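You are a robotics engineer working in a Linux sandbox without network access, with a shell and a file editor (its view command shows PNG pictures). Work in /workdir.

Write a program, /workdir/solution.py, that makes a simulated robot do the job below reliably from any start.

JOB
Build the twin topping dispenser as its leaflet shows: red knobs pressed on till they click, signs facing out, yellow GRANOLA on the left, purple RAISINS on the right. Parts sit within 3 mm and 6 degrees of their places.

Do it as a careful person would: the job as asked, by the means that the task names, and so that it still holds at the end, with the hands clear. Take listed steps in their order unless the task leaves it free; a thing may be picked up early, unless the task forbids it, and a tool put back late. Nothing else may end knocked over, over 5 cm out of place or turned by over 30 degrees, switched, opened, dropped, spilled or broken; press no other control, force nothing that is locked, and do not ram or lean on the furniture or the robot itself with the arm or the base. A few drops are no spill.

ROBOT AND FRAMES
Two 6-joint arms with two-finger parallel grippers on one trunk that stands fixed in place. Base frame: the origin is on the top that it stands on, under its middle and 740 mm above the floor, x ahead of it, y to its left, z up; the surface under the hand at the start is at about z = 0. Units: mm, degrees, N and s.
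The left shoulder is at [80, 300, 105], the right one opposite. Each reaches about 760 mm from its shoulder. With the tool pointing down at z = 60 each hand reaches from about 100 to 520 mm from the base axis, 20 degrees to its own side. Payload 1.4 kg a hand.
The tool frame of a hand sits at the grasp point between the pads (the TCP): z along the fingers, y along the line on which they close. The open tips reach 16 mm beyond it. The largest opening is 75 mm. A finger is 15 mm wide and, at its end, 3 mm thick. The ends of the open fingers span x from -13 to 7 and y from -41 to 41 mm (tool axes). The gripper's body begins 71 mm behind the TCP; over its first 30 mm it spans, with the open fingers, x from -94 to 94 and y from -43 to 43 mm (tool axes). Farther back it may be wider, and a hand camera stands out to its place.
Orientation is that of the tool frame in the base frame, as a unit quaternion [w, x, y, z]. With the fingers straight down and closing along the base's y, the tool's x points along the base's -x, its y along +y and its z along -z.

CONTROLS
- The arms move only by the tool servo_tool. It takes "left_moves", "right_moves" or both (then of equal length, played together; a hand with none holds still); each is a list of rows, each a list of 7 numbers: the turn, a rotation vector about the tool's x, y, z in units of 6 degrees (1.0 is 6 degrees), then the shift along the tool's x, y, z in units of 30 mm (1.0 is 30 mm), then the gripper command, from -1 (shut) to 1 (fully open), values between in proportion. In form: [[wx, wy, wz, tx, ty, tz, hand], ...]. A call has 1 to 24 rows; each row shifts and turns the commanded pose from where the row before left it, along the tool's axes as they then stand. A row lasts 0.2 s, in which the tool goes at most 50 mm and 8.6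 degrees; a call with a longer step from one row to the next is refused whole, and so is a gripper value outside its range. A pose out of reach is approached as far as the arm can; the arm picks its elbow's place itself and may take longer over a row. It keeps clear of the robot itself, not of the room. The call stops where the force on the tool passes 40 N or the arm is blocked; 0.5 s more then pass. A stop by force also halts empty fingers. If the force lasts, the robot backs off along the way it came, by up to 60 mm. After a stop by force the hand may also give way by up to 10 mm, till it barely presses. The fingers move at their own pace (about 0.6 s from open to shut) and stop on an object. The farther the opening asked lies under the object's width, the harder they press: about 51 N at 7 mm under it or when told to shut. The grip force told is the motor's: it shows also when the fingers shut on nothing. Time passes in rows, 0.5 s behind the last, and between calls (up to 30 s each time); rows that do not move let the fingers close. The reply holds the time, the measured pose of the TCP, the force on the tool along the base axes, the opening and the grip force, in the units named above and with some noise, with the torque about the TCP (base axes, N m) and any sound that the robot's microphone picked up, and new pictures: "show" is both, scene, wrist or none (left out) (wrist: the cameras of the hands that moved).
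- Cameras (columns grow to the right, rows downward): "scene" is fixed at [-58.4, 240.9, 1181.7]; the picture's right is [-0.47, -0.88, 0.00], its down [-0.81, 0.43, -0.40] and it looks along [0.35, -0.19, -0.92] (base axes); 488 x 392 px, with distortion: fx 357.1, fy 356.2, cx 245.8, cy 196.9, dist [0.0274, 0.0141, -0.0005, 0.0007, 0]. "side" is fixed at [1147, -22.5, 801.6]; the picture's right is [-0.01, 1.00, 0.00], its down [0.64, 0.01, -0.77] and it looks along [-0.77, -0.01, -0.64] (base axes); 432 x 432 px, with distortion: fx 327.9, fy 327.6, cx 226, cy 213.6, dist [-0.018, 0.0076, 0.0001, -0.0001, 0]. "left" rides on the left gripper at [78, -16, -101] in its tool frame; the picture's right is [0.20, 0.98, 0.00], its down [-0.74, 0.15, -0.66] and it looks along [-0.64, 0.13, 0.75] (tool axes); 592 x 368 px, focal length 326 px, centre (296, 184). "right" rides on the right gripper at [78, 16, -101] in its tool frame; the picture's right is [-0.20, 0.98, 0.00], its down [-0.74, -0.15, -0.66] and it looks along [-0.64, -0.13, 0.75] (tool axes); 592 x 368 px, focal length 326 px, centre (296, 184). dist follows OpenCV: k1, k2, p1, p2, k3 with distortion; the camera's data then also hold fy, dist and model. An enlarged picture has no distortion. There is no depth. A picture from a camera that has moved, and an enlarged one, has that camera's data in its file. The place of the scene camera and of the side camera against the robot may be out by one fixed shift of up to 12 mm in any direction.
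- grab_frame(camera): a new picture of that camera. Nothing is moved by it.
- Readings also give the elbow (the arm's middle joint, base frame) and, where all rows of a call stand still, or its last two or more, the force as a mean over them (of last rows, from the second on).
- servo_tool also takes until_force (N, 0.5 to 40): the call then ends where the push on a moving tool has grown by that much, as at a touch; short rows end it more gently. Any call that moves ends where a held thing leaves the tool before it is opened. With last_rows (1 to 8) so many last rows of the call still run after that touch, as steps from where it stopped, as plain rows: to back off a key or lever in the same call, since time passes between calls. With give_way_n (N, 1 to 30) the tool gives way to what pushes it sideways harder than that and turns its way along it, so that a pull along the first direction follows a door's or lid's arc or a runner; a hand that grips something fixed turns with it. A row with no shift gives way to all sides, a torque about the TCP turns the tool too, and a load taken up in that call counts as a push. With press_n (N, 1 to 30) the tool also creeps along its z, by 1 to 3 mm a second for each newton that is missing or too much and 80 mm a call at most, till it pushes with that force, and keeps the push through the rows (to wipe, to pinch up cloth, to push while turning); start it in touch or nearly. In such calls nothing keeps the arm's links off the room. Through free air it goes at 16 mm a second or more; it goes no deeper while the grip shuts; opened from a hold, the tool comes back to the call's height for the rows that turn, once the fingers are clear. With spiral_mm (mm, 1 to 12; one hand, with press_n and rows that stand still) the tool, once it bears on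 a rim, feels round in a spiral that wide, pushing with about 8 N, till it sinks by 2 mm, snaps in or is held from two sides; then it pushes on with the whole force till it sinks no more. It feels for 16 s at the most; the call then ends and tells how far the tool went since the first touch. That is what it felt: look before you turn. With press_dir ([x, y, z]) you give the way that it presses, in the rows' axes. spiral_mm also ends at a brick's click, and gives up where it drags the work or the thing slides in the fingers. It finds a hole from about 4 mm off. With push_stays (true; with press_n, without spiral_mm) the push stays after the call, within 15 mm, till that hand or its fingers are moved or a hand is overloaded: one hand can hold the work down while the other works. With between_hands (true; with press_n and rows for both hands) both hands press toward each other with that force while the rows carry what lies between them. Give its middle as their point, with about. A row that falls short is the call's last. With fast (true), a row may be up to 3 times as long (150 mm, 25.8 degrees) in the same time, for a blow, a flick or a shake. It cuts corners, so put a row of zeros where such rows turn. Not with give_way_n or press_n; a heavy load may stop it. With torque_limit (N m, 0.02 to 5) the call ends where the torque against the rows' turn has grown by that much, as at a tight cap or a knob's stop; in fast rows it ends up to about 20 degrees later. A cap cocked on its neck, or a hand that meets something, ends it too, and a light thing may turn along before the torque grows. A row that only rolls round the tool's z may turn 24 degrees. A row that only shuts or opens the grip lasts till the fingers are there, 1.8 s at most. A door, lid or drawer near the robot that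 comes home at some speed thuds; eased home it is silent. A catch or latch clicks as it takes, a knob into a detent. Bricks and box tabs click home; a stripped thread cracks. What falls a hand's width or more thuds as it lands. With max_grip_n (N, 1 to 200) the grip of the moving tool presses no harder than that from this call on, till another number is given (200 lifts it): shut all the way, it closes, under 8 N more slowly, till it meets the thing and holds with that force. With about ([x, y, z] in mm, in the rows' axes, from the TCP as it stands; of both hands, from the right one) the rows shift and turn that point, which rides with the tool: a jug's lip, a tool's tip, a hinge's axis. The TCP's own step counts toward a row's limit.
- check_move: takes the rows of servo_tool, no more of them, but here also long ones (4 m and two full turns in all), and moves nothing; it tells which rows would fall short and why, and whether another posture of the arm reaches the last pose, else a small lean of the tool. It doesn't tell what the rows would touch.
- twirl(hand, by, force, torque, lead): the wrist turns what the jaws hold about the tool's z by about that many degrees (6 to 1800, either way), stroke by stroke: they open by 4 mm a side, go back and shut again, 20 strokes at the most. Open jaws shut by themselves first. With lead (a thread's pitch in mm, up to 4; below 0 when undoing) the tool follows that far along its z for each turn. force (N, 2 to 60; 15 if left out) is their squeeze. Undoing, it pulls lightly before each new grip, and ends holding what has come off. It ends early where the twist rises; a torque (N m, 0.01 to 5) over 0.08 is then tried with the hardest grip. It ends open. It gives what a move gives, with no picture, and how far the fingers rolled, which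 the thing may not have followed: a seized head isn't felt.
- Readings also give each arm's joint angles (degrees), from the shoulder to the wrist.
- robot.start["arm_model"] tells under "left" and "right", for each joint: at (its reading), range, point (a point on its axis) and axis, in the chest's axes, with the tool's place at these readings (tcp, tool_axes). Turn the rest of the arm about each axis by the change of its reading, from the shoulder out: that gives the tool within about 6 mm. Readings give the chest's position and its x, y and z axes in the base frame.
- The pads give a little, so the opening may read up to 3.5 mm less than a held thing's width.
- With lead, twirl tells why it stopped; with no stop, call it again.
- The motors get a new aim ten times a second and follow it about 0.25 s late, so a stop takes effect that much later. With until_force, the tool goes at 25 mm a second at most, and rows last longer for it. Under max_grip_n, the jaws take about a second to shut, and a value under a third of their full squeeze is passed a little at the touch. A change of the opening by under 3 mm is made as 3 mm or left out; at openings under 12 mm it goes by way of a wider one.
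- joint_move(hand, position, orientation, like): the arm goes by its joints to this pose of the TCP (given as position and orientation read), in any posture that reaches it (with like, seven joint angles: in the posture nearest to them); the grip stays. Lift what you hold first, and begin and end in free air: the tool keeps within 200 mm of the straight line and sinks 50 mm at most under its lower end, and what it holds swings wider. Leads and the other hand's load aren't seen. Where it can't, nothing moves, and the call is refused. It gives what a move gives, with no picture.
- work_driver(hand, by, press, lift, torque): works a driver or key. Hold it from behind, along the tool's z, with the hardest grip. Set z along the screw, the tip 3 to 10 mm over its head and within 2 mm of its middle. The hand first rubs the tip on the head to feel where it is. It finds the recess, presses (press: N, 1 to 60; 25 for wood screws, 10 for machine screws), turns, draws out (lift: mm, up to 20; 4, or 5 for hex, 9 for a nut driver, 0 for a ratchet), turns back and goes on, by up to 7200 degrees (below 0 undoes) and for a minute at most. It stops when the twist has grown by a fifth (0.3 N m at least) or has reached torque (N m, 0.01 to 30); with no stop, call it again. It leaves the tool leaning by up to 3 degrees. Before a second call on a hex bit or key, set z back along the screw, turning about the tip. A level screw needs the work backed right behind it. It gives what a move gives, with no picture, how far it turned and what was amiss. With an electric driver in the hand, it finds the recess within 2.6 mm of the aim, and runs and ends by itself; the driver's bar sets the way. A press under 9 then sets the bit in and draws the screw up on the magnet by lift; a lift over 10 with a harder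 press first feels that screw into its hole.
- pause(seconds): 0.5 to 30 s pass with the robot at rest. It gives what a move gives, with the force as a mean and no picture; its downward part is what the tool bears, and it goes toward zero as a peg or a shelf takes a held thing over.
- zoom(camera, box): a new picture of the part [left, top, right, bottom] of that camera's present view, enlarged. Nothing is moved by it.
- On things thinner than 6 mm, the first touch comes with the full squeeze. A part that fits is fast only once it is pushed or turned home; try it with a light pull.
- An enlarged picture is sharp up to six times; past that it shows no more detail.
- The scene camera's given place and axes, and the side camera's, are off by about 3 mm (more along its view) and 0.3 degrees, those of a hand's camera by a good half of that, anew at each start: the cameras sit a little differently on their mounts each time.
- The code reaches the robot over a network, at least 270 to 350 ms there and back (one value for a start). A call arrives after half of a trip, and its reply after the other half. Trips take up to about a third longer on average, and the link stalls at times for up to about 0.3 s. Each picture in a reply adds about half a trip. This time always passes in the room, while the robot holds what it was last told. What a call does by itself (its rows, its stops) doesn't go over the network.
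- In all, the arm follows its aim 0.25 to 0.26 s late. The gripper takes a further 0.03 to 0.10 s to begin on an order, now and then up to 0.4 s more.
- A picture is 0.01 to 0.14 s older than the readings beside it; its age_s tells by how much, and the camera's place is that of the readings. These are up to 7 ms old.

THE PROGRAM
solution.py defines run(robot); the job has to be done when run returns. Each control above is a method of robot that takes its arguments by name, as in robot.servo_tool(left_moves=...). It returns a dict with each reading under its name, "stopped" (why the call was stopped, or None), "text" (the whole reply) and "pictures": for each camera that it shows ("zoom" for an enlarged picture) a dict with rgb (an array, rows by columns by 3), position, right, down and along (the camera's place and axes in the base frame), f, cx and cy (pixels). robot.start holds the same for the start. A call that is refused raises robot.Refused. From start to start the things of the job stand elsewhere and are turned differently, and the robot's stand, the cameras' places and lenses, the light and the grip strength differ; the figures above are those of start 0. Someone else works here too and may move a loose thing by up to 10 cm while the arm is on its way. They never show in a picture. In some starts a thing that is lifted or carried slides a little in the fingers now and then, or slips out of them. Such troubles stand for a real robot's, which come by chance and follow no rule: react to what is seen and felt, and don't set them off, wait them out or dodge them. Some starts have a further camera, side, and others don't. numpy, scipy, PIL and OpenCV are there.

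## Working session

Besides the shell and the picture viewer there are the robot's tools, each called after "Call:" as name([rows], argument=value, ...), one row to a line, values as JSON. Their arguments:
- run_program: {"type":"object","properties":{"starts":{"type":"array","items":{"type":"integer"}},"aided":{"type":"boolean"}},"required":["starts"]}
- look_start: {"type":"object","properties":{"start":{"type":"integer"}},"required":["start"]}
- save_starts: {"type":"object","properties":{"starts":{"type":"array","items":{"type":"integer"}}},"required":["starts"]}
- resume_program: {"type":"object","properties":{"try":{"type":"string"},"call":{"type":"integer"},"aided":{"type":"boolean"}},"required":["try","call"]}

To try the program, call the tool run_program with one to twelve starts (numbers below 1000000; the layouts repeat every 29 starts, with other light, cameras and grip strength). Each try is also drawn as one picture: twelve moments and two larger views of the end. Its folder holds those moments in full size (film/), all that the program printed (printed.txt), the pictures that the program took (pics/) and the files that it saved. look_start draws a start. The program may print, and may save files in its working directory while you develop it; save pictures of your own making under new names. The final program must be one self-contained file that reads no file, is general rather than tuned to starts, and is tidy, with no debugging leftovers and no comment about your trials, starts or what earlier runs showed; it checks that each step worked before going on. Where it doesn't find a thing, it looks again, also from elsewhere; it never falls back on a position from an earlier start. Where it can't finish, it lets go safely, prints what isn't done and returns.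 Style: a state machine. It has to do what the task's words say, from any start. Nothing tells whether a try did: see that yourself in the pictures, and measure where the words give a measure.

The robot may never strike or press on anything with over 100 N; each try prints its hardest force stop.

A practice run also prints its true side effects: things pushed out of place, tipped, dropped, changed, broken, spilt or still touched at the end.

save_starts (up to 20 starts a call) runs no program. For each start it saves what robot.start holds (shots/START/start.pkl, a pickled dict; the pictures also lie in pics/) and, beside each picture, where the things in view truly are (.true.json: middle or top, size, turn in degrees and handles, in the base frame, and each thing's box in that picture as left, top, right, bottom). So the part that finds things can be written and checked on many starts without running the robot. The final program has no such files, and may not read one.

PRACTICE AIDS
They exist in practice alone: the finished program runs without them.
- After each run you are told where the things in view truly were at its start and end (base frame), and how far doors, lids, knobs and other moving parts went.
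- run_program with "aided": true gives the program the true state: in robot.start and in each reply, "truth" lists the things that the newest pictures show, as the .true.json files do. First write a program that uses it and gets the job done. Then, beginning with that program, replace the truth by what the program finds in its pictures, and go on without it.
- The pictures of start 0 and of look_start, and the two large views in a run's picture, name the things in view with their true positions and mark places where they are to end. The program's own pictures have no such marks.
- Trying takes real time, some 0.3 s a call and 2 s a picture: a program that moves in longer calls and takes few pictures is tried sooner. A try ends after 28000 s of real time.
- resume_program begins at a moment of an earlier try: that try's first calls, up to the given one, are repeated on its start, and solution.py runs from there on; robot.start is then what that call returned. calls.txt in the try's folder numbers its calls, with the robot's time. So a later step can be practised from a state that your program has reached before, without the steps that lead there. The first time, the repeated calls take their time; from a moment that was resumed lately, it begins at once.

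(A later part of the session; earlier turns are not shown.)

```bash
cd /workdir && cat src/a_*.py src/b_*.py src/c_*.py
```

```text
"""Builds the twin topping dispenser with a two-armed robot. Units: mm, degrees, N."""
import itertools
import re

import cv2
import numpy as np
from scipy import ndimage
from scipy.spatial import ConvexHull

cv2.setNumThreads(1)

# ---------------------------------------------------------------- poses

X, Y, Z = np.eye(3)
SIDE = {"left": 1, "right": -1}
OTHER = {"left": "right", "right": "left"}


def unit(v):
    v = np.asarray(v, float)
    return v / np.maximum(np.linalg.norm(v, axis=-1, keepdims=True), 1e-12)


def norm(v):
    return float(np.linalg.norm(v))


def cross(a, b):
    return a[..., [1, 2, 0]] * b[..., [2, 0, 1]] - a[..., [2, 0, 1]] * b[..., [1, 2, 0]]


def wrap(deg, period=360.0):
    return (deg + period / 2) % period - period / 2


def shift(x, y=None, z=None):
    T = np.eye(4)
    T[:3, 3] = x if y is None else (x, y, z)
    return T


def turn(axis, deg=None):
    """A turn by deg about axis, or by a rotation vector in degrees."""
    w = np.asarray(axis, float) if deg is None else unit(axis) * deg
    T = np.eye(4)
    T[:3, :3] = cv2.Rodrigues(np.radians(w))[0]
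    return T


def hinged(point, axis, deg):
    return shift(point) @ turn(axis, deg) @ shift(np.negative(point))


def inv(T):
    U = np.eye(4)
    U[:3, :3] = T[:3, :3].T
    U[:3, 3] = -U[:3, :3] @ T[:3, 3]
    return U


def apply(T, points):
    return np.asarray(points, float) @ T[:3, :3].T + T[:3, 3]


def rotvec(T):
    return np.degrees(cv2.Rodrigues(np.ascontiguousarray(T[:3, :3]))[0].ravel())


def twist(T):
    """The six numbers of a pose: rotation vector, then shift."""
    return np.concatenate([rotvec(T), T[:3, 3]])


def untwist(d):
    T = turn(d[:3])
    T[:3, 3] = d[3:]
    return T


def mirror(x=1, y=1):
    return np.diag([x, y, 1.0, 1.0])


def turns(axis, count):
    return np.array([turn(axis, 360 * k / count) for k in range(count)])


def moved(T, step):
    """Poses shifted by a step along the base axes."""
    T = np.array(T)
    T[..., :3, 3] += step
    return T


def flat(x, y, yaw, z=0.0):
    return shift(x, y, z) @ turn(Z, yaw)


def yaw_of(T):
    return float(np.degrees(np.arctan2(T[1, 0], T[0, 0])))


def apart(A, B):
    """Distance and angle between two poses."""
    return norm(A[:3, 3] - B[:3, 3]), norm(rotvec(inv(A) @ B))


def blend(A, B, s):
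    T = A @ turn(rotvec(inv(A) @ B) * s)
    T[:3, 3] = A[:3, 3] + s * (B[:3, 3] - A[:3, 3])
    return T


def axes_pose(point, x, y, z):
    U, _, Vt = np.linalg.svd(np.column_stack([x, y, z]))
    T = shift(point)
    T[:3, :3] = U @ Vt
    return T


def quaternion_pose(point, q):
    w, v = q[0], np.array(q[1:])
    return shift(point) @ turn(v, 2 * np.degrees(np.arctan2(norm(v), w)))


# ---------------------------------------------------------------- shapes

EDGE_STEP = 2.0
FIELD_BORDER = 36.0


def box_corners(x, y, z):
    return np.array(list(itertools.product(x, y, z)), float)


def prism(outline, axis, span):
    """Corners of an outline in the two other axes, drawn out along one axis."""
    return np.array([np.insert(np.array(p, float), axis, s) for p in outline for s in span])


def swept(profile, sides, stretch=(0, 0)):
    """For each point (r, z) of a profile, its places around the z axis."""
    spokes = (turn(Z, 180 / sides) @ turns(Z, sides))[:, :2, 0]
    return np.array([np.c_[r * spokes + np.sign(spokes) * stretch, np.full(sides, z)] for r, z in profile])


def spread_out(points, count):
    """So many of the points, each as far as can be from those before."""
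    chosen = [int(np.argmax(np.linalg.norm(points - points.mean(0), axis=1)))]
    distance = np.full(len(points), np.inf)
    while len(chosen) < count:
        distance = np.minimum(distance, np.linalg.norm(points - points[chosen[-1]], axis=1))
        chosen.append(int(np.argmax(distance)))
    return points[chosen]


class Shape:
    """A rigid thing made of convex pieces. It knows its edges, what it hides and how far away it is."""

    def __init__(self, tint=None):
        self.tint = tint
        self.corners, self.lines, self.pieces, self.inner = [], [], [], []

    def piece(self, corners, at=None, clear=False, edges=True, tinted=True):
        corners = corners if at is None else apply(at, corners)
        hull = ConvexHull(corners)
        planes = hull.equations
        self.pieces.append((np.unique(planes.round(5), axis=0), not clear, corners))
        if tinted:
            mix = np.random.default_rng(len(self.pieces)).dirichlet([0.3] * len(corners), int(hull.area / 40) + 1)
            self.inner.extend(mix @ corners)
        first = len(self.corners)
        self.corners.extend(corners)
        for face, others in enumerate(hull.neighbors if edges else []):
            for k, other in enumerate(others):
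                n1, n2 = planes[face, :3], planes[other, :3]
                if face < other and n1 @ n2 < 0.9999:
                    i, j = np.delete(hull.simplices[face], k) + first
                    self.lines.append((i, j, n1, n2, n1 @ n2 > 0.94, clear, True))

    def box(self, x, y, z, **how):
        self.piece(box_corners(x, y, z), **how)

    def lathe(self, profile, at=None, sides=24, stretch=(0, 0)):
        """Edges of a body of revolution, its quarters drawn apart by stretch. The profile (r, z) runs with the
        material on its left; where it bends by little, only the outline shows."""
        at = np.eye(4) if at is None else at
        first = len(self.corners)
        self.corners.extend(apply(at, swept(profile, sides, stretch).reshape(-1, 3)))
        run = unit(np.diff(profile, axis=0))

        def normal(band, k):
            a = (k + 1) * 2 * np.pi / sides
            return at[:3, :3] @ (run[band, 1] * np.cos(a), run[band, 1] * np.sin(a), -run[band, 0])

        for band, k in itertools.product(range(len(run)), range(sides)):
            i = first + band * sides + k
            if band:
                j, rounded = first + band * sides + (k + 1) % sides, run[band - 1] @ run[band] > 0.85
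                self.lines.append((i, j, normal(band - 1, k), normal(band, k), rounded, False, False))
            if run[band, 1] > 0.2:
                self.lines.append((i, i + sides, normal(band, k - 1), normal(band, k), True, False, False))

    def rod(self, radius, span, at=None, tinted=True):
        """The body of a round piece whose edges come from lathe."""
        self.piece(swept([(radius - 0.1, z) for z in span], 16).reshape(-1, 3), at, edges=False, tinted=tinted)

    def ring(self, profile, sides=12, stretch=(0, 0)):
        """The body of a hollow round piece with a convex profile (r, z)."""
        points = swept(profile, sides, stretch)
        for k in range(sides):
            self.piece(points[:, [k - 1, k]].reshape(-1, 3), edges=False)

    def finish(self):
        V = np.array(self.corners)
        self.lower, self.upper = V.min(0), V.max(0)
        self.middle, self.radius = (self.lower + self.upper) / 2, norm(self.upper - self.lower) / 2
        self.hull = V[ConvexHull(V).vertices]
        opaque = [p for p in self.pieces if p[1]]
        self.hiders = [p[0].astype(np.float32) for p in opaque]
        self.hider_middles = np.array([(p[2].max(0) + p[2].min(0)) / 2 for p in opaque])
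        self.hider_radii = np.array([norm(np.ptp(p[2], axis=0)) / 2 for p in opaque])
        self.sample_edges(V)
        self.skin = spread_out(np.vstack([self.points, self.inner]), int(15 + 0.7 * self.radius))
        self.inner = np.random.default_rng(0).permutation(np.array(self.inner))[:40]
        self.sample_distances()
        return self

    def sample_edges(self, V):
        """Put points along the edges, leaving out those that are seams or lie inside."""
        i, j, n1, n2, smooth, clear, hulled = (np.array(c) for c in zip(*self.lines))
        length = np.linalg.norm(V[i] - V[j], axis=1)
        count = np.where(length < 1.2, 0, np.maximum(1, length // EDGE_STEP)).astype(int)
        line = np.repeat(np.arange(len(i)), count)
        along = (np.concatenate([np.arange(c) for c in count]) + 0.5) / count[line]
        points = V[i[line]] + along[:, None] * (V[j] - V[i])[line]
        run, out = unit(V[j] - V[i])[line], unit(n1 + n2)[line]
        angles = np.radians(np.arange(3, 360, 10))[:, None, None]
        ring = points + 0.12 * (np.cos(angles) * out + np.sin(angles) * cross(run, out))
        filled = np.zeros(ring.shape[:2], bool)
        for planes, _, corners in self.pieces:
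            near = np.all((points > corners.min(0) - 0.2) & (points < corners.max(0) + 0.2), axis=1)
            filled[:, near] |= (ring[:, near] @ planes[:, :3].T + planes[:, 3]).max(-1) < 1e-4
        share = filled.mean(0)
        keep = ~hulled[line] | (np.abs(share - 0.5) > 0.04) & (share < 0.9) | smooth[line] & (share < 0.55)
        hollow = hulled[line] & (share > 0.55)
        free = -(filled * 1.0 - 0.5)[:, :, None] * (ring - points)
        out = np.where(hollow[:, None], unit(free.sum(0)), out)
        self.points, self.run, self.out, self.hollow = points[keep], run[keep], out[keep], hollow[keep]
        self.line, self.along = line[keep], along[keep]
        self.n1, self.n2, self.smooth, self.clear = (a[self.line] for a in (n1, n2, smooth, clear))
        self.rank = (np.arange(len(self.line)) * 0.618034) % 1

    def sample_distances(self):
        """A grid of distances: from the pieces' faces close by, from the nearest filled cell farther off."""
        self.cell = float(np.clip(self.radius / 45, 2.0, 7.0))
        self.origin = self.lower - FIELD_BORDER
        size = ((self.upper + FIELD_BORDER - self.origin) / self.cell).astype(int) + 2
        near = np.full(size, 99, np.float32)
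        for planes, _, corners in self.pieces:
            low, high = (((c - self.origin) / self.cell).astype(int) for c in (corners.min(0), corners.max(0)))
            part = tuple(slice(a - 3, b + 5) for a, b in zip(low, high))
            grid = np.moveaxis(np.mgrid[part], 0, -1) * self.cell + self.origin
            near[part] = np.minimum(near[part], (grid @ planes[:, :3].T + planes[:, 3]).max(-1))
        far = ndimage.distance_transform_edt(near > 0.5 * self.cell).astype(np.float32) * self.cell
        self.field = np.where(near < 2 * self.cell, np.where(far > near + self.cell, far - 0.5 * self.cell, near), far)

    def distance(self, points):
        """How far points in the shape's own frame are from it."""
        near = np.clip(points, self.origin, self.upper + FIELD_BORDER)
        cells = np.moveaxis((near - self.origin) / self.cell, -1, 0)
        return ndimage.map_coordinates(self.field, cells, order=1) + np.linalg.norm(points - near, axis=-1)

    def hides(self, eye, points):
        """Which of the points lie behind this shape as seen from the eye, all in its own frame."""
        hidden = np.zeros(len(points), bool)
        rays = (points - eye).astype(np.float32)
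        reach = np.linalg.norm(rays, axis=1)
        offset = self.hider_middles - eye
        ahead = offset @ (rays / reach[:, None]).T
        radii = self.hider_radii[:, None]
        close = ((offset ** 2).sum(1)[:, None] - ahead ** 2 < radii ** 2) & (ahead - radii < reach)
        for k in np.flatnonzero(close.any(1)):
            which = np.flatnonzero(close[k] & ~hidden)
            planes = self.hiders[k]
            rate = planes[:, :3] @ rays[which].T
            rate[np.abs(rate) < 1e-6] = 1e-6
            meet = -(planes[:, :3] @ eye + planes[:, 3]).astype(np.float32)[:, None] / rate
            enter = np.where(rate < 0, meet, 0).max(0, initial=0)
            hidden[which] = enter < np.where(rate > 0, meet, 1).min(0, initial=1)
        return hidden


# ---------------------------------------------------------------- the things of the job
# In its own frame each stands as in the finished dispenser, with the front toward -y.

STATIONS = (-66.0, 66.0)
ALONG_Y = turn(X, 90)
BOTH_SIDES = (mirror(1), mirror(-1))


def corner_plates(shape, foot, tip, bevel, **how):
    """Eight bevelled plates that take the corners of a housing between them."""
    outline = [(30, foot), (32.5, foot), (32.5, tip), (32.2, tip), (30, bevel)]
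    at = how.pop("at", np.eye(4))
    for quarter, side in itertools.product(turns(Z, 4), BOTH_SIDES):
        shape.piece(prism(outline, 1, (18.8, 32.5)), at @ quarter @ side, **how)


def stand_shape():
    s = Shape("dark")
    s.box((-130, 130), (-78, 78), (0, 9))
    s.box((-130, 130), (52, 60), (9, 77))
    s.box((-130, 130), (-36, 60), (77, 85))
    for x in STATIONS:
        at = shift(x, 0, 0)
        s.lathe([(24, 85), (23.15, 85), (23.15, 77)], at)
        s.box((-36, 36), (36, 50), (9, 17.3), at=at)
        for side in BOTH_SIDES:
            s.piece(prism([(41.7, 50), (46.7, 50), (46.7, -62), (45.7, -62), (41.7, -50.5)], 2, (9, 15)), at @ side)
        corner_plates(s, 85, 108, 104.8, at=at)
    return s.finish()


def pan_shape():
    s, stretch = Shape("green"), (33.1, 47.6)
    s.box((-37.5, 37.5), (-52, 52), (0.1, 2.3), edges=False)
    s.ring([(4.9, 1), (6.4, 1), (6.9, 2.1), (6.9, 14.8), (6.3, 15.7), (5.4, 15.7), (4.9, 14.8)], 8, stretch)
    s.lathe([(0, 0), (5, 0), (6, 0.27), (6.73, 1), (7, 2), (7, 14.8), (6.84, 15.4), (6.4, 15.84), (5.8, 16), (5.2, 15.84),
             (4.76, 15.4), (4.6, 14.8), (4.6, 2.7), (0, 2.4)], None, 16, stretch)
    s.box((-13.6, 13.6), (-70.3, -54.4), (6, 21.5))
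    return s.finish()


def chute_shape():
    s = Shape("dark")
    s.lathe([(18.5, 0), (21.7, 0), (21.7, 27.6), (28.5, 27.6), (28.5, 38), (25.2, 38), (18.5, 27.5), (18.5, 0)])
    s.ring([(19.3, 0), (21.6, 0), (21.6, 27.6), (19.3, 27.6)])
    s.ring([(19.3, 27.6), (28.4, 27.6), (28.4, 38), (26.2, 38)])
    return s.finish()


def housing_shape():
    s = Shape("white")
    for half in turns(Z, 2):
        s.box((26, 29), (-29, 29), (0, 40), at=half)
        s.box((-5.5, 5.5), (26, 29), (0, 27.2), at=half)
        for side in BOTH_SIDES:
            s.piece(prism([(26, 0), (26, 40), (7.3, 40), (5.5, 36.8), (5.5, 0)], 1, (26, 29)), half @ side)
    return s.finish()


def wheel_shape():
    s = Shape("orange")
    s.lathe([(0, -31.5), (3.8, -31.5), (5, -30), (5, -24.6), (8.9, -24.6), (8.9, 24.6), (5, 24.6), (5, 51),
             (3.8, 52.5), (0, 52.5)], ALONG_Y)
    s.rod(8.9, (-24.6, 24.6), ALONG_Y)
    s.rod(5, (-30, 51), ALONG_Y, tinted=False)
    for sixth in turns(Y, 6):
        s.box((8.5, 22.9), (-22, 22), (-1, 1), at=sixth)
    return s.finish()


def knob_shape():
    s = Shape("red")
    s.lathe([(0, 0), (11.7, 0), (11.7, 16), (20.4, 16), (20.4, 27.3), (19, 29), (0, 29)])
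    s.rod(11.7, (0, 16))
    s.rod(20.2, (16, 27.3))
    s.rod(18.8, (27.3, 29))
    return s.finish()


def hopper_shape():
    s = Shape("clear")
    funnel = np.array([(a - d, b * (a - d), z) for a, z in ((29, 27.7), (48, 49.5)) for d in (0, 2.5) for b in (-1, 1)])
    for quarter in turns(Z, 4):
        s.box((45.5, 48), (-48, 45.5), (49.5, 106), at=quarter, clear=True)
        s.piece(funnel, quarter, clear=True)
        s.box((26.5, 29), (-29, 26.5), (7.8, 27.7), at=quarter, clear=True, tinted=False)
        s.box((29, 32.5), (-32.5, 29), (11.7, 16.2), at=quarter, tinted=False)
    corner_plates(s, 12, 0, 3, tinted=False)
    s.box((-30, 30), (-55.8, -48), (61, 64), tinted=False)
    for side in BOTH_SIDES:
        s.box((26.7, 30), (-54, -48), (64, 92.3), at=side, tinted=False)
        s.box((21.6, 30), (-55.8, -54), (64, 92.3), at=side, tinted=False)
    return s.finish()


def sign_shape(tint):
    s = Shape(tint)
    s.box((-25, 25), (-2, 2), (0, 36))
    return s.finish()


def cover_shape():
    s = Shape("dark")
    s.box((-48, 48), (-48, 48), (7, 10.2))
    s.box((-42.7, 42.7), (-42.7, 42.7), (0, 7))
    s.lathe([(12.7, 10.2), (11.7, 10.2), (11.7, 29), (10.4, 31), (0, 31)])
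    s.rod(11.7, (10.2, 29))
    return s.finish()


def rack_shape():
    s = Shape("dark")
    s.box((-34.5, 34.5), (-42, 42), (0, 3.6))
    for y, side in itertools.product((-26, 26), (1, -1)):
        rail = [(2.5, 3.6), (6.7, 3.6), (6.7, 13.2), (3.8, 13.2), (2.5, 11.3)]
        s.piece(prism(rail, 0, (-28.8, 28.8)), shift(0, y, 0) @ mirror(1, side))
    return s.finish()


def leaflet_shape():
    s = Shape("white")
    s.box((-210, 210), (0, 2), (0, 297), at=turn(X, -30))
    s.piece(prism([(8, 0), (210, 0), (130, 205)], 0, (-140, 140)), edges=False, tinted=False)
    return s.finish()


def finger_shape():
    """A finger, somewhat enlarged, as it hides things from the hand's camera."""
    s = Shape()
    tip = [(x, y, 17.5) for x in (-12, 9) for y in (-1.5, 6)]
    s.piece(np.array(tip + [(x, y, -60) for x in (-88, 12) for y in (-2, 32)], float))
    s.box((-100, 12), (-40, 32), (-72, -57))
    return s.finish()
```

```bash
cd /workdir && cat src/d_*.py
```

```text
# ---------------------------------------------------------------- poses and how well they are known


class Node:
    """A frame that rides on a parent. The basis spans the ways in which its pose may be wrong."""

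    def __init__(self, local, parent=None, shape=None, basis=np.eye(6)):
        self.local, self.parent, self.shape, self.basis = local.copy(), parent, shape, basis

    @property
    def pose(self):
        return self.local if self.parent is None else self.parent.pose @ self.local

    @pose.setter
    def pose(self, T):
        self.local = T.copy() if self.parent is None else inv(self.parent.pose) @ T

    def chain(self):
        return [self] if self.parent is None else self.parent.chain() + [self]


class Belief:
    """The joint covariance of all nodes whose pose is in doubt."""

    def __init__(self):
        self.slots, self.covariance = {}, np.zeros((0, 0))

    def doubt(self, node, spread, keep=0.0, about=None):
        """Keep a share of the node's doubt and add more, given in its own frame or in the frame about."""
        added = np.diag(np.square(spread))
        if about is not None:
            T = inv(node.pose) @ about
            change = np.kron(np.eye(2), T[:3, :3])
            change[3:, :3] = cross(T[:3, 3], np.radians(T[:3, :3].T)).T
            added = change @ added @ change.T
        if node not in self.slots:
            self.slots[node] = len(self.covariance) + np.arange(len(added))
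            self.covariance = np.pad(self.covariance, (0, len(added)))
        own = self.slots[node]
        self.covariance[own] *= keep
        self.covariance[:, own] *= keep
        self.covariance[np.ix_(own, own)] += added


# ---------------------------------------------------------------- pictures

HUES = {"green": (118, 22), "yellow": (78, 12), "orange": (52, 13), "red": (27, 13), "purple": (-58, 25)}
COMPASS = turns(Z, 14)[:, :3, 0]
TABLE_CORE = np.mgrid[60:540:12, -540:540:12, 0:1].reshape(3, -1).T


def camera_pose(picture):
    return axes_pose(picture["position"], picture["right"], picture["down"], picture["along"])


def ramp(x, low, high):
    return np.clip((x - low) / (high - low), 0, 1)


class View:
    """An undistorted picture, the node of its camera, and balls (x, y, z, r) that block its sight."""

    def __init__(self, picture, camera, balls=np.zeros((0, 4))):
        self.f, self.centre = picture["f"], np.array([picture["cx"], picture["cy"]]) - 0.5
        self.rgb, self.camera, self.cache = np.ascontiguousarray(picture["rgb"]), camera, {}
        self.size = np.array(self.rgb.shape[1::-1])
        self.sight = np.full(self.rgb.shape[:2], 9999, np.uint16)
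        pixels, depth = self.project(balls[:, :3])
        for k in np.argsort(-depth):
            if depth[k] > 1.5 * balls[k, 3] and np.abs(pixels[k]).max() < 1e4:
                radius = int(1.1 * self.f * balls[k, 3] / depth[k]) + 2
                cv2.circle(self.sight, tuple(pixels[k].astype(int).tolist()), radius, int(depth[k]), -1)
        u, v = self.project(TABLE_CORE[self.shows(TABLE_CORE)])[0].astype(int).T
        self.grey = np.percentile(self.rgb[v, u] if len(u) > 50 else self.rgb[::5, ::5].reshape(-1, 3), 60, axis=0) + 1

    def project(self, points):
        c = apply(inv(self.camera.pose), points)
        return self.centre + self.f * c[..., :2] / np.maximum(c[..., 2:], 1.0), c[..., 2]

    def shows(self, points):
        """Which points lie in the picture and clear of the balls."""
        pixels, depth = self.project(points)
        inside = np.all((pixels > 3) & (pixels < self.size - 4), axis=-1) & (depth > 15)
        u, v = np.where(inside[..., None], pixels, 0).astype(int).T
        return inside & (depth < self.sight[v, u])

    def levels(self):
        """The picture in units in which equal contrasts are about equally large."""
        if "levels" not in self.cache:
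            self.cache["levels"] = cv2.GaussianBlur(100 * np.log(self.rgb.astype(np.float32) + 40), (0, 0), 0.6)
        return self.cache["levels"]

    def grain(self):
        """The slope across an edge that noise alone makes."""
        if "grain" not in self.cache:
            strips = cv2.blur(self.levels(), (1, 7))[::7]
            slope = np.sqrt(((strips[:, 2:] - strips[:, :-2]) ** 2).mean(2)) / 2
            self.cache["grain"] = max(float(np.percentile(slope, 35)), 0.1)
        return self.cache["grain"]

    def edge_maps(self, blur):
        """For eight edge directions, how clearly such an edge lies at each pixel, in hundredths."""
        if blur not in self.cache:
            a = b = 0
            for channel in cv2.split(self.levels()):
                channel = cv2.GaussianBlur(channel, (0, 0), 0.9)
                gx, gy = cv2.Sobel(channel, -1, 1, 0, scale=0.072), cv2.Sobel(channel, -1, 0, 1, scale=0.072)
                a, b = a + gx * gx - gy * gy, b + 2 * gx * gy
            strength = np.hypot(a, b) + 1e-6
            noise = max(float(np.median(strength[::4, ::4])), 0.01)
            level = 100 * strength / (strength + 14 * noise + 0.5 * cv2.blur(strength, (7, 7)))
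            maps = np.zeros((8,) + level.shape, np.int8)
            for k, (c, s) in enumerate(turns(Z, 8)[:, :2, 0].tolist()):
                m = cv2.dilate(level * (np.maximum(a * c + b * s, 0) / strength) ** 2, np.ones((blur, blur), np.uint8))
                m = cv2.GaussianBlur(m, (0, 0), 0.5 * blur)
                maps[k] = m - 0.6 * cv2.blur(m, (10 * blur + 1, 10 * blur + 1))
            self.cache[blur] = maps
        return self.cache[blur]

    def likeness(self, colours, tint):
        """How much colours look like a tint, from 0 to 1, beside the grey of the table."""
        r, g, b = np.moveaxis(colours.astype(np.float32) / self.grey.astype(np.float32), -1, 0)
        u, v = (r - g) / (r + g + b + 0.25), (0.5 * (r + g) - b) / (r + g + b + 0.25)
        chroma, bright = np.hypot(u, v), (r + g + b) / 3
        if tint in HUES:
            hue, width = HUES[tint]
            return ramp(chroma, 0.04, 0.11) * np.exp(-0.5 * (wrap(np.degrees(np.arctan2(v, u)) - hue) / width) ** 2)
        if tint == "grey":
            return ramp(chroma, 0.07, 0.035)
        if tint == "clear":
            return ramp(-u - v, 0, 0.04) * ramp(bright, 0.5, 0.75) * ramp(chroma, 0.16, 0.1)
        return ramp(chroma, 0.12, 0.06) * (ramp(bright, 0.95, 0.7) if tint == "dark" else ramp(bright, 0.9, 1.2))

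    def tint_of(self, node, others):
        """How much the node's place in the picture has the node's colour."""
        return self.share(apply(node.pose, node.shape.inner), node.shape.tint, others)

    def share(self, points, tint, hiders):
        u, v = self.project(points[unhidden(self, points, hiders)])[0].round().astype(int).T
        return float(self.likeness(self.rgb[v, u], tint).sum() / max(len(u), 4))

    def surroundings(self, node):
        """Points of the table that are seen just outside a thing's outline."""
        eye, points = self.camera.pose[:3, 3], apply(node.pose, node.shape.hull)
        shadow = eye + (points - eye) * (eye[2] / np.maximum(eye[2] - points[:, 2:], 10))
        return shadow[np.argmax(COMPASS @ shadow.T, axis=1)] + 9 * COMPASS


def unhidden(view, points, nodes):
    """Indices of the points that the view shows and that none of the nodes hides."""
    index, eye = np.flatnonzero(view.shows(points)), view.camera.pose[:3, 3]
    for node in nodes:
        if len(index):
            U = inv(node.pose)
            index = index[~node.shape.hides(apply(U, eye), apply(U, points[index]))]
    return index


def facing_edges(view, node, gap):
    """Indices of the node's edge points that face the view, about gap pixels apart."""
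    shape = node.shape
    rays = shape.points - apply(inv(node.pose), view.camera.pose[:3, 3])
    distance = np.linalg.norm(rays, axis=1)
    index = np.flatnonzero(shape.rank < EDGE_STEP * view.f / (distance * gap))
    rays = rays[index] / distance[index, None]
    face1, face2 = (rays * shape.n1[index]).sum(1), (rays * shape.n2[index]).sum(1)
    crease = (np.minimum(face1, face2) < 0) | shape.clear[index] | shape.hollow[index]
    across = np.linalg.norm(cross(rays, shape.run[index]), axis=1)
    dense = shape.rank[index] < EDGE_STEP * view.f * across / (distance[index] * gap)
    return index[np.where(shape.smooth[index], face1 * face2 < 0, crease) & dense & (across > 0.35)]


def visible_edges(view, node, others, gap):
    index = facing_edges(view, node, gap)
    points = apply(node.pose, node.shape.points[index] + 0.3 * node.shape.out[index])
    return index[unhidden(view, points, [node] + [o for o in others if o is not node])]


def edge_geometry(view, node, index):
    """World points, their pixels, the edges' normals in the picture and the pixels' rate per mm."""
    T, C = node.pose, view.camera.pose
    points = apply(T, node.shape.points[index])
    c = (points - C[:3, 3]) @ C[:3, :3]
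    c[:, 2] = np.maximum(c[:, 2], 1.0)
    ray = c[:, :2] / c[:, 2:]
    run = node.shape.run[index] @ T[:3, :3].T @ C[:3, :3]
    tangent = unit(run[:, :2] - ray * run[:, 2:])
    normal = np.c_[-tangent[:, 1], tangent[:, 0]]
    rate = np.c_[normal, -(normal * ray).sum(1)] * (view.f / c[:, 2:])
    return points, view.centre + view.f * ray, normal, rate @ C[:3, :3].T


def direction_bins(normal):
    return np.round(np.arctan2(normal[:, 1], normal[:, 0]) * 8 / np.pi).astype(int) % 8


def edge_peaks(view, pixels, normal, reach):
    """The three clearest edges across each model edge: their offsets and how sure they are."""
    steps = np.arange(-reach - 2, reach + 3, dtype=np.float32)
    taps = np.array([-3, -1.5, 0, 1.5, 3], np.float32)
    n = normal.astype(np.float32)[:, None, None, :]
    grid = pixels.astype(np.float32)[:, None, None, :] + n * steps[:, None, None] \
        + n[..., ::-1] * np.float32([1, -1]) * taps[:, None]
    image = cv2.remap(view.levels(), grid.reshape(len(pixels), -1, 2), None, cv2.INTER_LINEAR,
                      borderMode=cv2.BORDER_REPLICATE)
    profile = image.reshape(len(pixels), len(steps), len(taps), 3).mean(2)
    slope = np.sqrt(((profile[:, 2:] - profile[:, :-2]) ** 2).mean(2)) / 2
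    before, here, after = slope[:, :-2], slope[:, 1:-1], slope[:, 2:]
    height = np.where((here > before) & (here >= after), here, 0)
    best = np.argsort(-height, axis=1)[:, :3]
    before, here, after, height = (np.take_along_axis(a, best, 1) for a in (before, here, after, height))
    offset = steps[2:-2][best] + np.clip(0.5 * (after - before) / np.maximum(2 * here - before - after, 1e-6), -1, 1)
    sure = height ** 2 / (height ** 2 + (4.5 * view.grain()) ** 2 + (0.25 * height[:, :1]) ** 2)
    return offset, sure ** 2


# ---------------------------------------------------------------- fitting shapes to pictures


class Fit:
    """Moves all doubtful nodes within their doubt till the things' edges meet those in the views."""

    def __init__(self, belief, views, things, hiders):
        self.belief, self.views, self.things, self.hiders = belief, views, things, hiders
        chains = [n for end in things + [v.camera for v in views] for n in end.chain()]
        self.free = [n for n in dict.fromkeys(chains) if n in belief.slots]
        self.slots = np.concatenate([belief.slots[n] for n in self.free])
        ends = np.cumsum([n.basis.shape[1] for n in self.free])
        self.columns = {n: slice(end - n.basis.shape[1], end) for n, end in zip(self.free, ends)}
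        self.origin = [n.local for n in self.free]
        self.covariance = belief.covariance[np.ix_(self.slots, self.slots)]
        self.prior = self.hessian = np.linalg.inv(self.covariance)
        self.error, self.rough = np.zeros(len(self.slots)), self.covariance
        self.support, self.seen = {}, {}

    def move_to(self, error):
        self.error = error
        for node, origin in zip(self.free, self.origin):
            node.local = origin @ untwist(node.basis @ error[self.columns[node]])

    def jacobian(self, view, node, points, rate):
        motion = np.zeros((6, len(self.slots)))
        for sign, end in ((1, node), (-1, view.camera)):
            T = np.eye(4)
            for link in end.chain():
                T = T @ link.local
                if link in self.columns:
                    spin, slide = np.radians(T[:3, :3] @ link.basis[:3]), T[:3, :3] @ link.basis[3:]
                    motion[:, self.columns[link]] += sign * np.vstack([spin, slide + cross(T[:3, 3], spin.T).T])
        return np.hstack([cross(points, rate), rate]) @ motion

    def template(self, view, pairs):
        parts = [edge_geometry(view, node, index) for node, index in pairs]
        rows = [self.jacobian(view, node, part[0], part[3]) for (node, _), part in zip(pairs, parts)]
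        return np.concatenate([p[1] for p in parts]), np.concatenate([p[2] for p in parts]), np.concatenate(rows)

    def align(self, view, things):
        """Find the things roughly, by sliding their edges over the view in likely attitudes."""
        pairs = [(t, visible_edges(view, t, self.hiders, 8)) for t in things]
        total = sum(len(index) for _, index in pairs)
        if total < 12:
            return
        pairs = [(t, index[::1 + total // 130]) for t, index in pairs]
        pixels, normal, J = self.template(view, pairs)
        sliding = np.linalg.solve(normal.T @ normal + 0.01 * np.eye(2), normal.T @ J)
        bending = J - normal @ sliding
        slide_spread = sliding @ self.rough @ sliding.T + 4 * np.eye(2)
        gain = self.rough @ sliding.T @ np.linalg.inv(slide_spread)
        root = np.linalg.cholesky(self.rough - gain @ sliding @ self.rough + 1e-9 * np.eye(len(J.T)))
        _, sizes, modes = np.linalg.svd(bending @ root / np.sqrt(len(J)), full_matrices=False)
        reach = int(min(3 * np.sqrt(np.linalg.eigvalsh(slide_spread)[-1]), 120))
        if reach < 9 and sizes[0] < 2:
            return
        counts = np.minimum((sizes[:3] / 1.6).astype(int), (4, 2, 1))
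        steps = np.arange(-reach, reach + 1, 2)
        shifts = np.stack(np.meshgrid(steps, steps), -1)
        unlikely = 0.004 * (shifts @ np.linalg.inv(slide_spread) * shifts).sum(-1)
        maps = np.pad(view.edge_maps(3), ((0, 0), (reach, reach), (reach, reach)))
        start, best = self.error, (-np.inf, self.error)
        for amounts in itertools.product(*(np.arange(-c, c + 1) * 2.4 / (c + 0.5) for c in counts)):
            error = start + root @ modes[:3].T @ amounts
            self.move_to(error)
            pixels = np.concatenate([view.project(apply(t.pose, t.shape.points[index]))[0] for t, index in pairs])
            pixels = np.clip(pixels.round().astype(int), 0, view.size - 1)
            score = np.zeros(unlikely.shape, np.int16)
            for (u, v), k in zip(pixels.tolist(), direction_bins(normal).tolist()):
                score += maps[k, v:v + 2 * reach + 1:2, u:u + 2 * reach + 1:2]
            score = score / (100 * len(pixels)) - unlikely - 0.004 * np.square(amounts).sum()
            if score.max() > best[0]:
                best = score.max(), error + gain @ shifts.reshape(-1, 2)[score.argmax()]
        self.move_to(best[1])
        self.rough = np.linalg.inv(np.linalg.inv(self.rough) + J.T @ J / len(J))

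    def refine(self, reaches=(8, 4, 3)):
        """Sets, for each thing, how many of its edge points are seen and what share of them is met."""
        pairs, met = [], np.zeros(0)
        for stage, reach in enumerate(reaches):
            if stage == 0 or reaches[stage - 1] > 4:
                pairs = [(v, t, visible_edges(v, t, self.hiders, 7)) for v in self.views for t in self.things]
                pairs = [pair for pair in pairs if len(pair[2]) > 2]
            if not pairs:
                break
            parts = []
            for view, thing, index in pairs:
                points, pixels, normal, rate = edge_geometry(view, thing, index)
                slack = np.hypot(0.45, 0.12 * np.linalg.norm(rate, axis=1))
                crowd = np.full(len(index), 1 / (2 + len(index) / 40))
                parts.append((self.jacobian(view, thing, points, rate), *edge_peaks(view, pixels, normal, reach),
                              slack, crowd))
            J, offset, sure, slack, crowd = (np.concatenate(c) for c in zip(*parts))
            step = np.zeros(len(self.error))
            for width in np.geomspace(0.5 * reach, 0.12 * reach, 6):
                spread = np.hypot(width, slack)
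                like = sure * np.exp(-0.5 * ((offset - (J @ step)[:, None]) / spread[:, None]) ** 2)
                share = like / (0.12 + like.sum(1, keepdims=True))
                weight = share.sum(1) * crowd / spread ** 2
                aim = (share * offset).sum(1) / np.maximum(share.sum(1), 1e-9)
                self.hessian = self.prior + J.T @ (J * weight[:, None])
                step = np.linalg.solve(self.hessian, J.T @ (weight * aim) - self.prior @ self.error)
            self.move_to(self.error + step)
            met = (sure * np.exp(-0.5 * ((offset - (J @ step)[:, None]) / (slack[:, None] + 0.35)) ** 2)).max(1)
        owners = np.array([self.things.index(t) for _, t, index in pairs for _ in index], int)
        for k, thing in enumerate(self.things):
            self.seen[thing] = int((owners == k).sum())
            self.support[thing] = float(met[owners == k].sum() / max(self.seen[thing], 1)) if pairs else 0.0
        return self

    def evidence(self, thing):
        """How many more of the thing's edge points are met than would be by chance."""
        return self.seen[thing] * (self.support[thing] - 0.22)

    def undo(self):
        self.move_to(np.zeros(len(self.error)))

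    def accept(self):
        """Hand what was learnt on to all other nodes in the belief."""
        belief = self.belief
        gain = belief.covariance[:, self.slots] @ self.prior
        change = gain @ self.error
        covariance = belief.covariance - gain @ (self.covariance - np.linalg.inv(self.hessian)) @ gain.T
        belief.covariance = (covariance + covariance.T) / 2
        for node, slots in belief.slots.items():
            if node not in self.columns:
                node.local = node.local @ untwist(node.basis @ change[slots])
```

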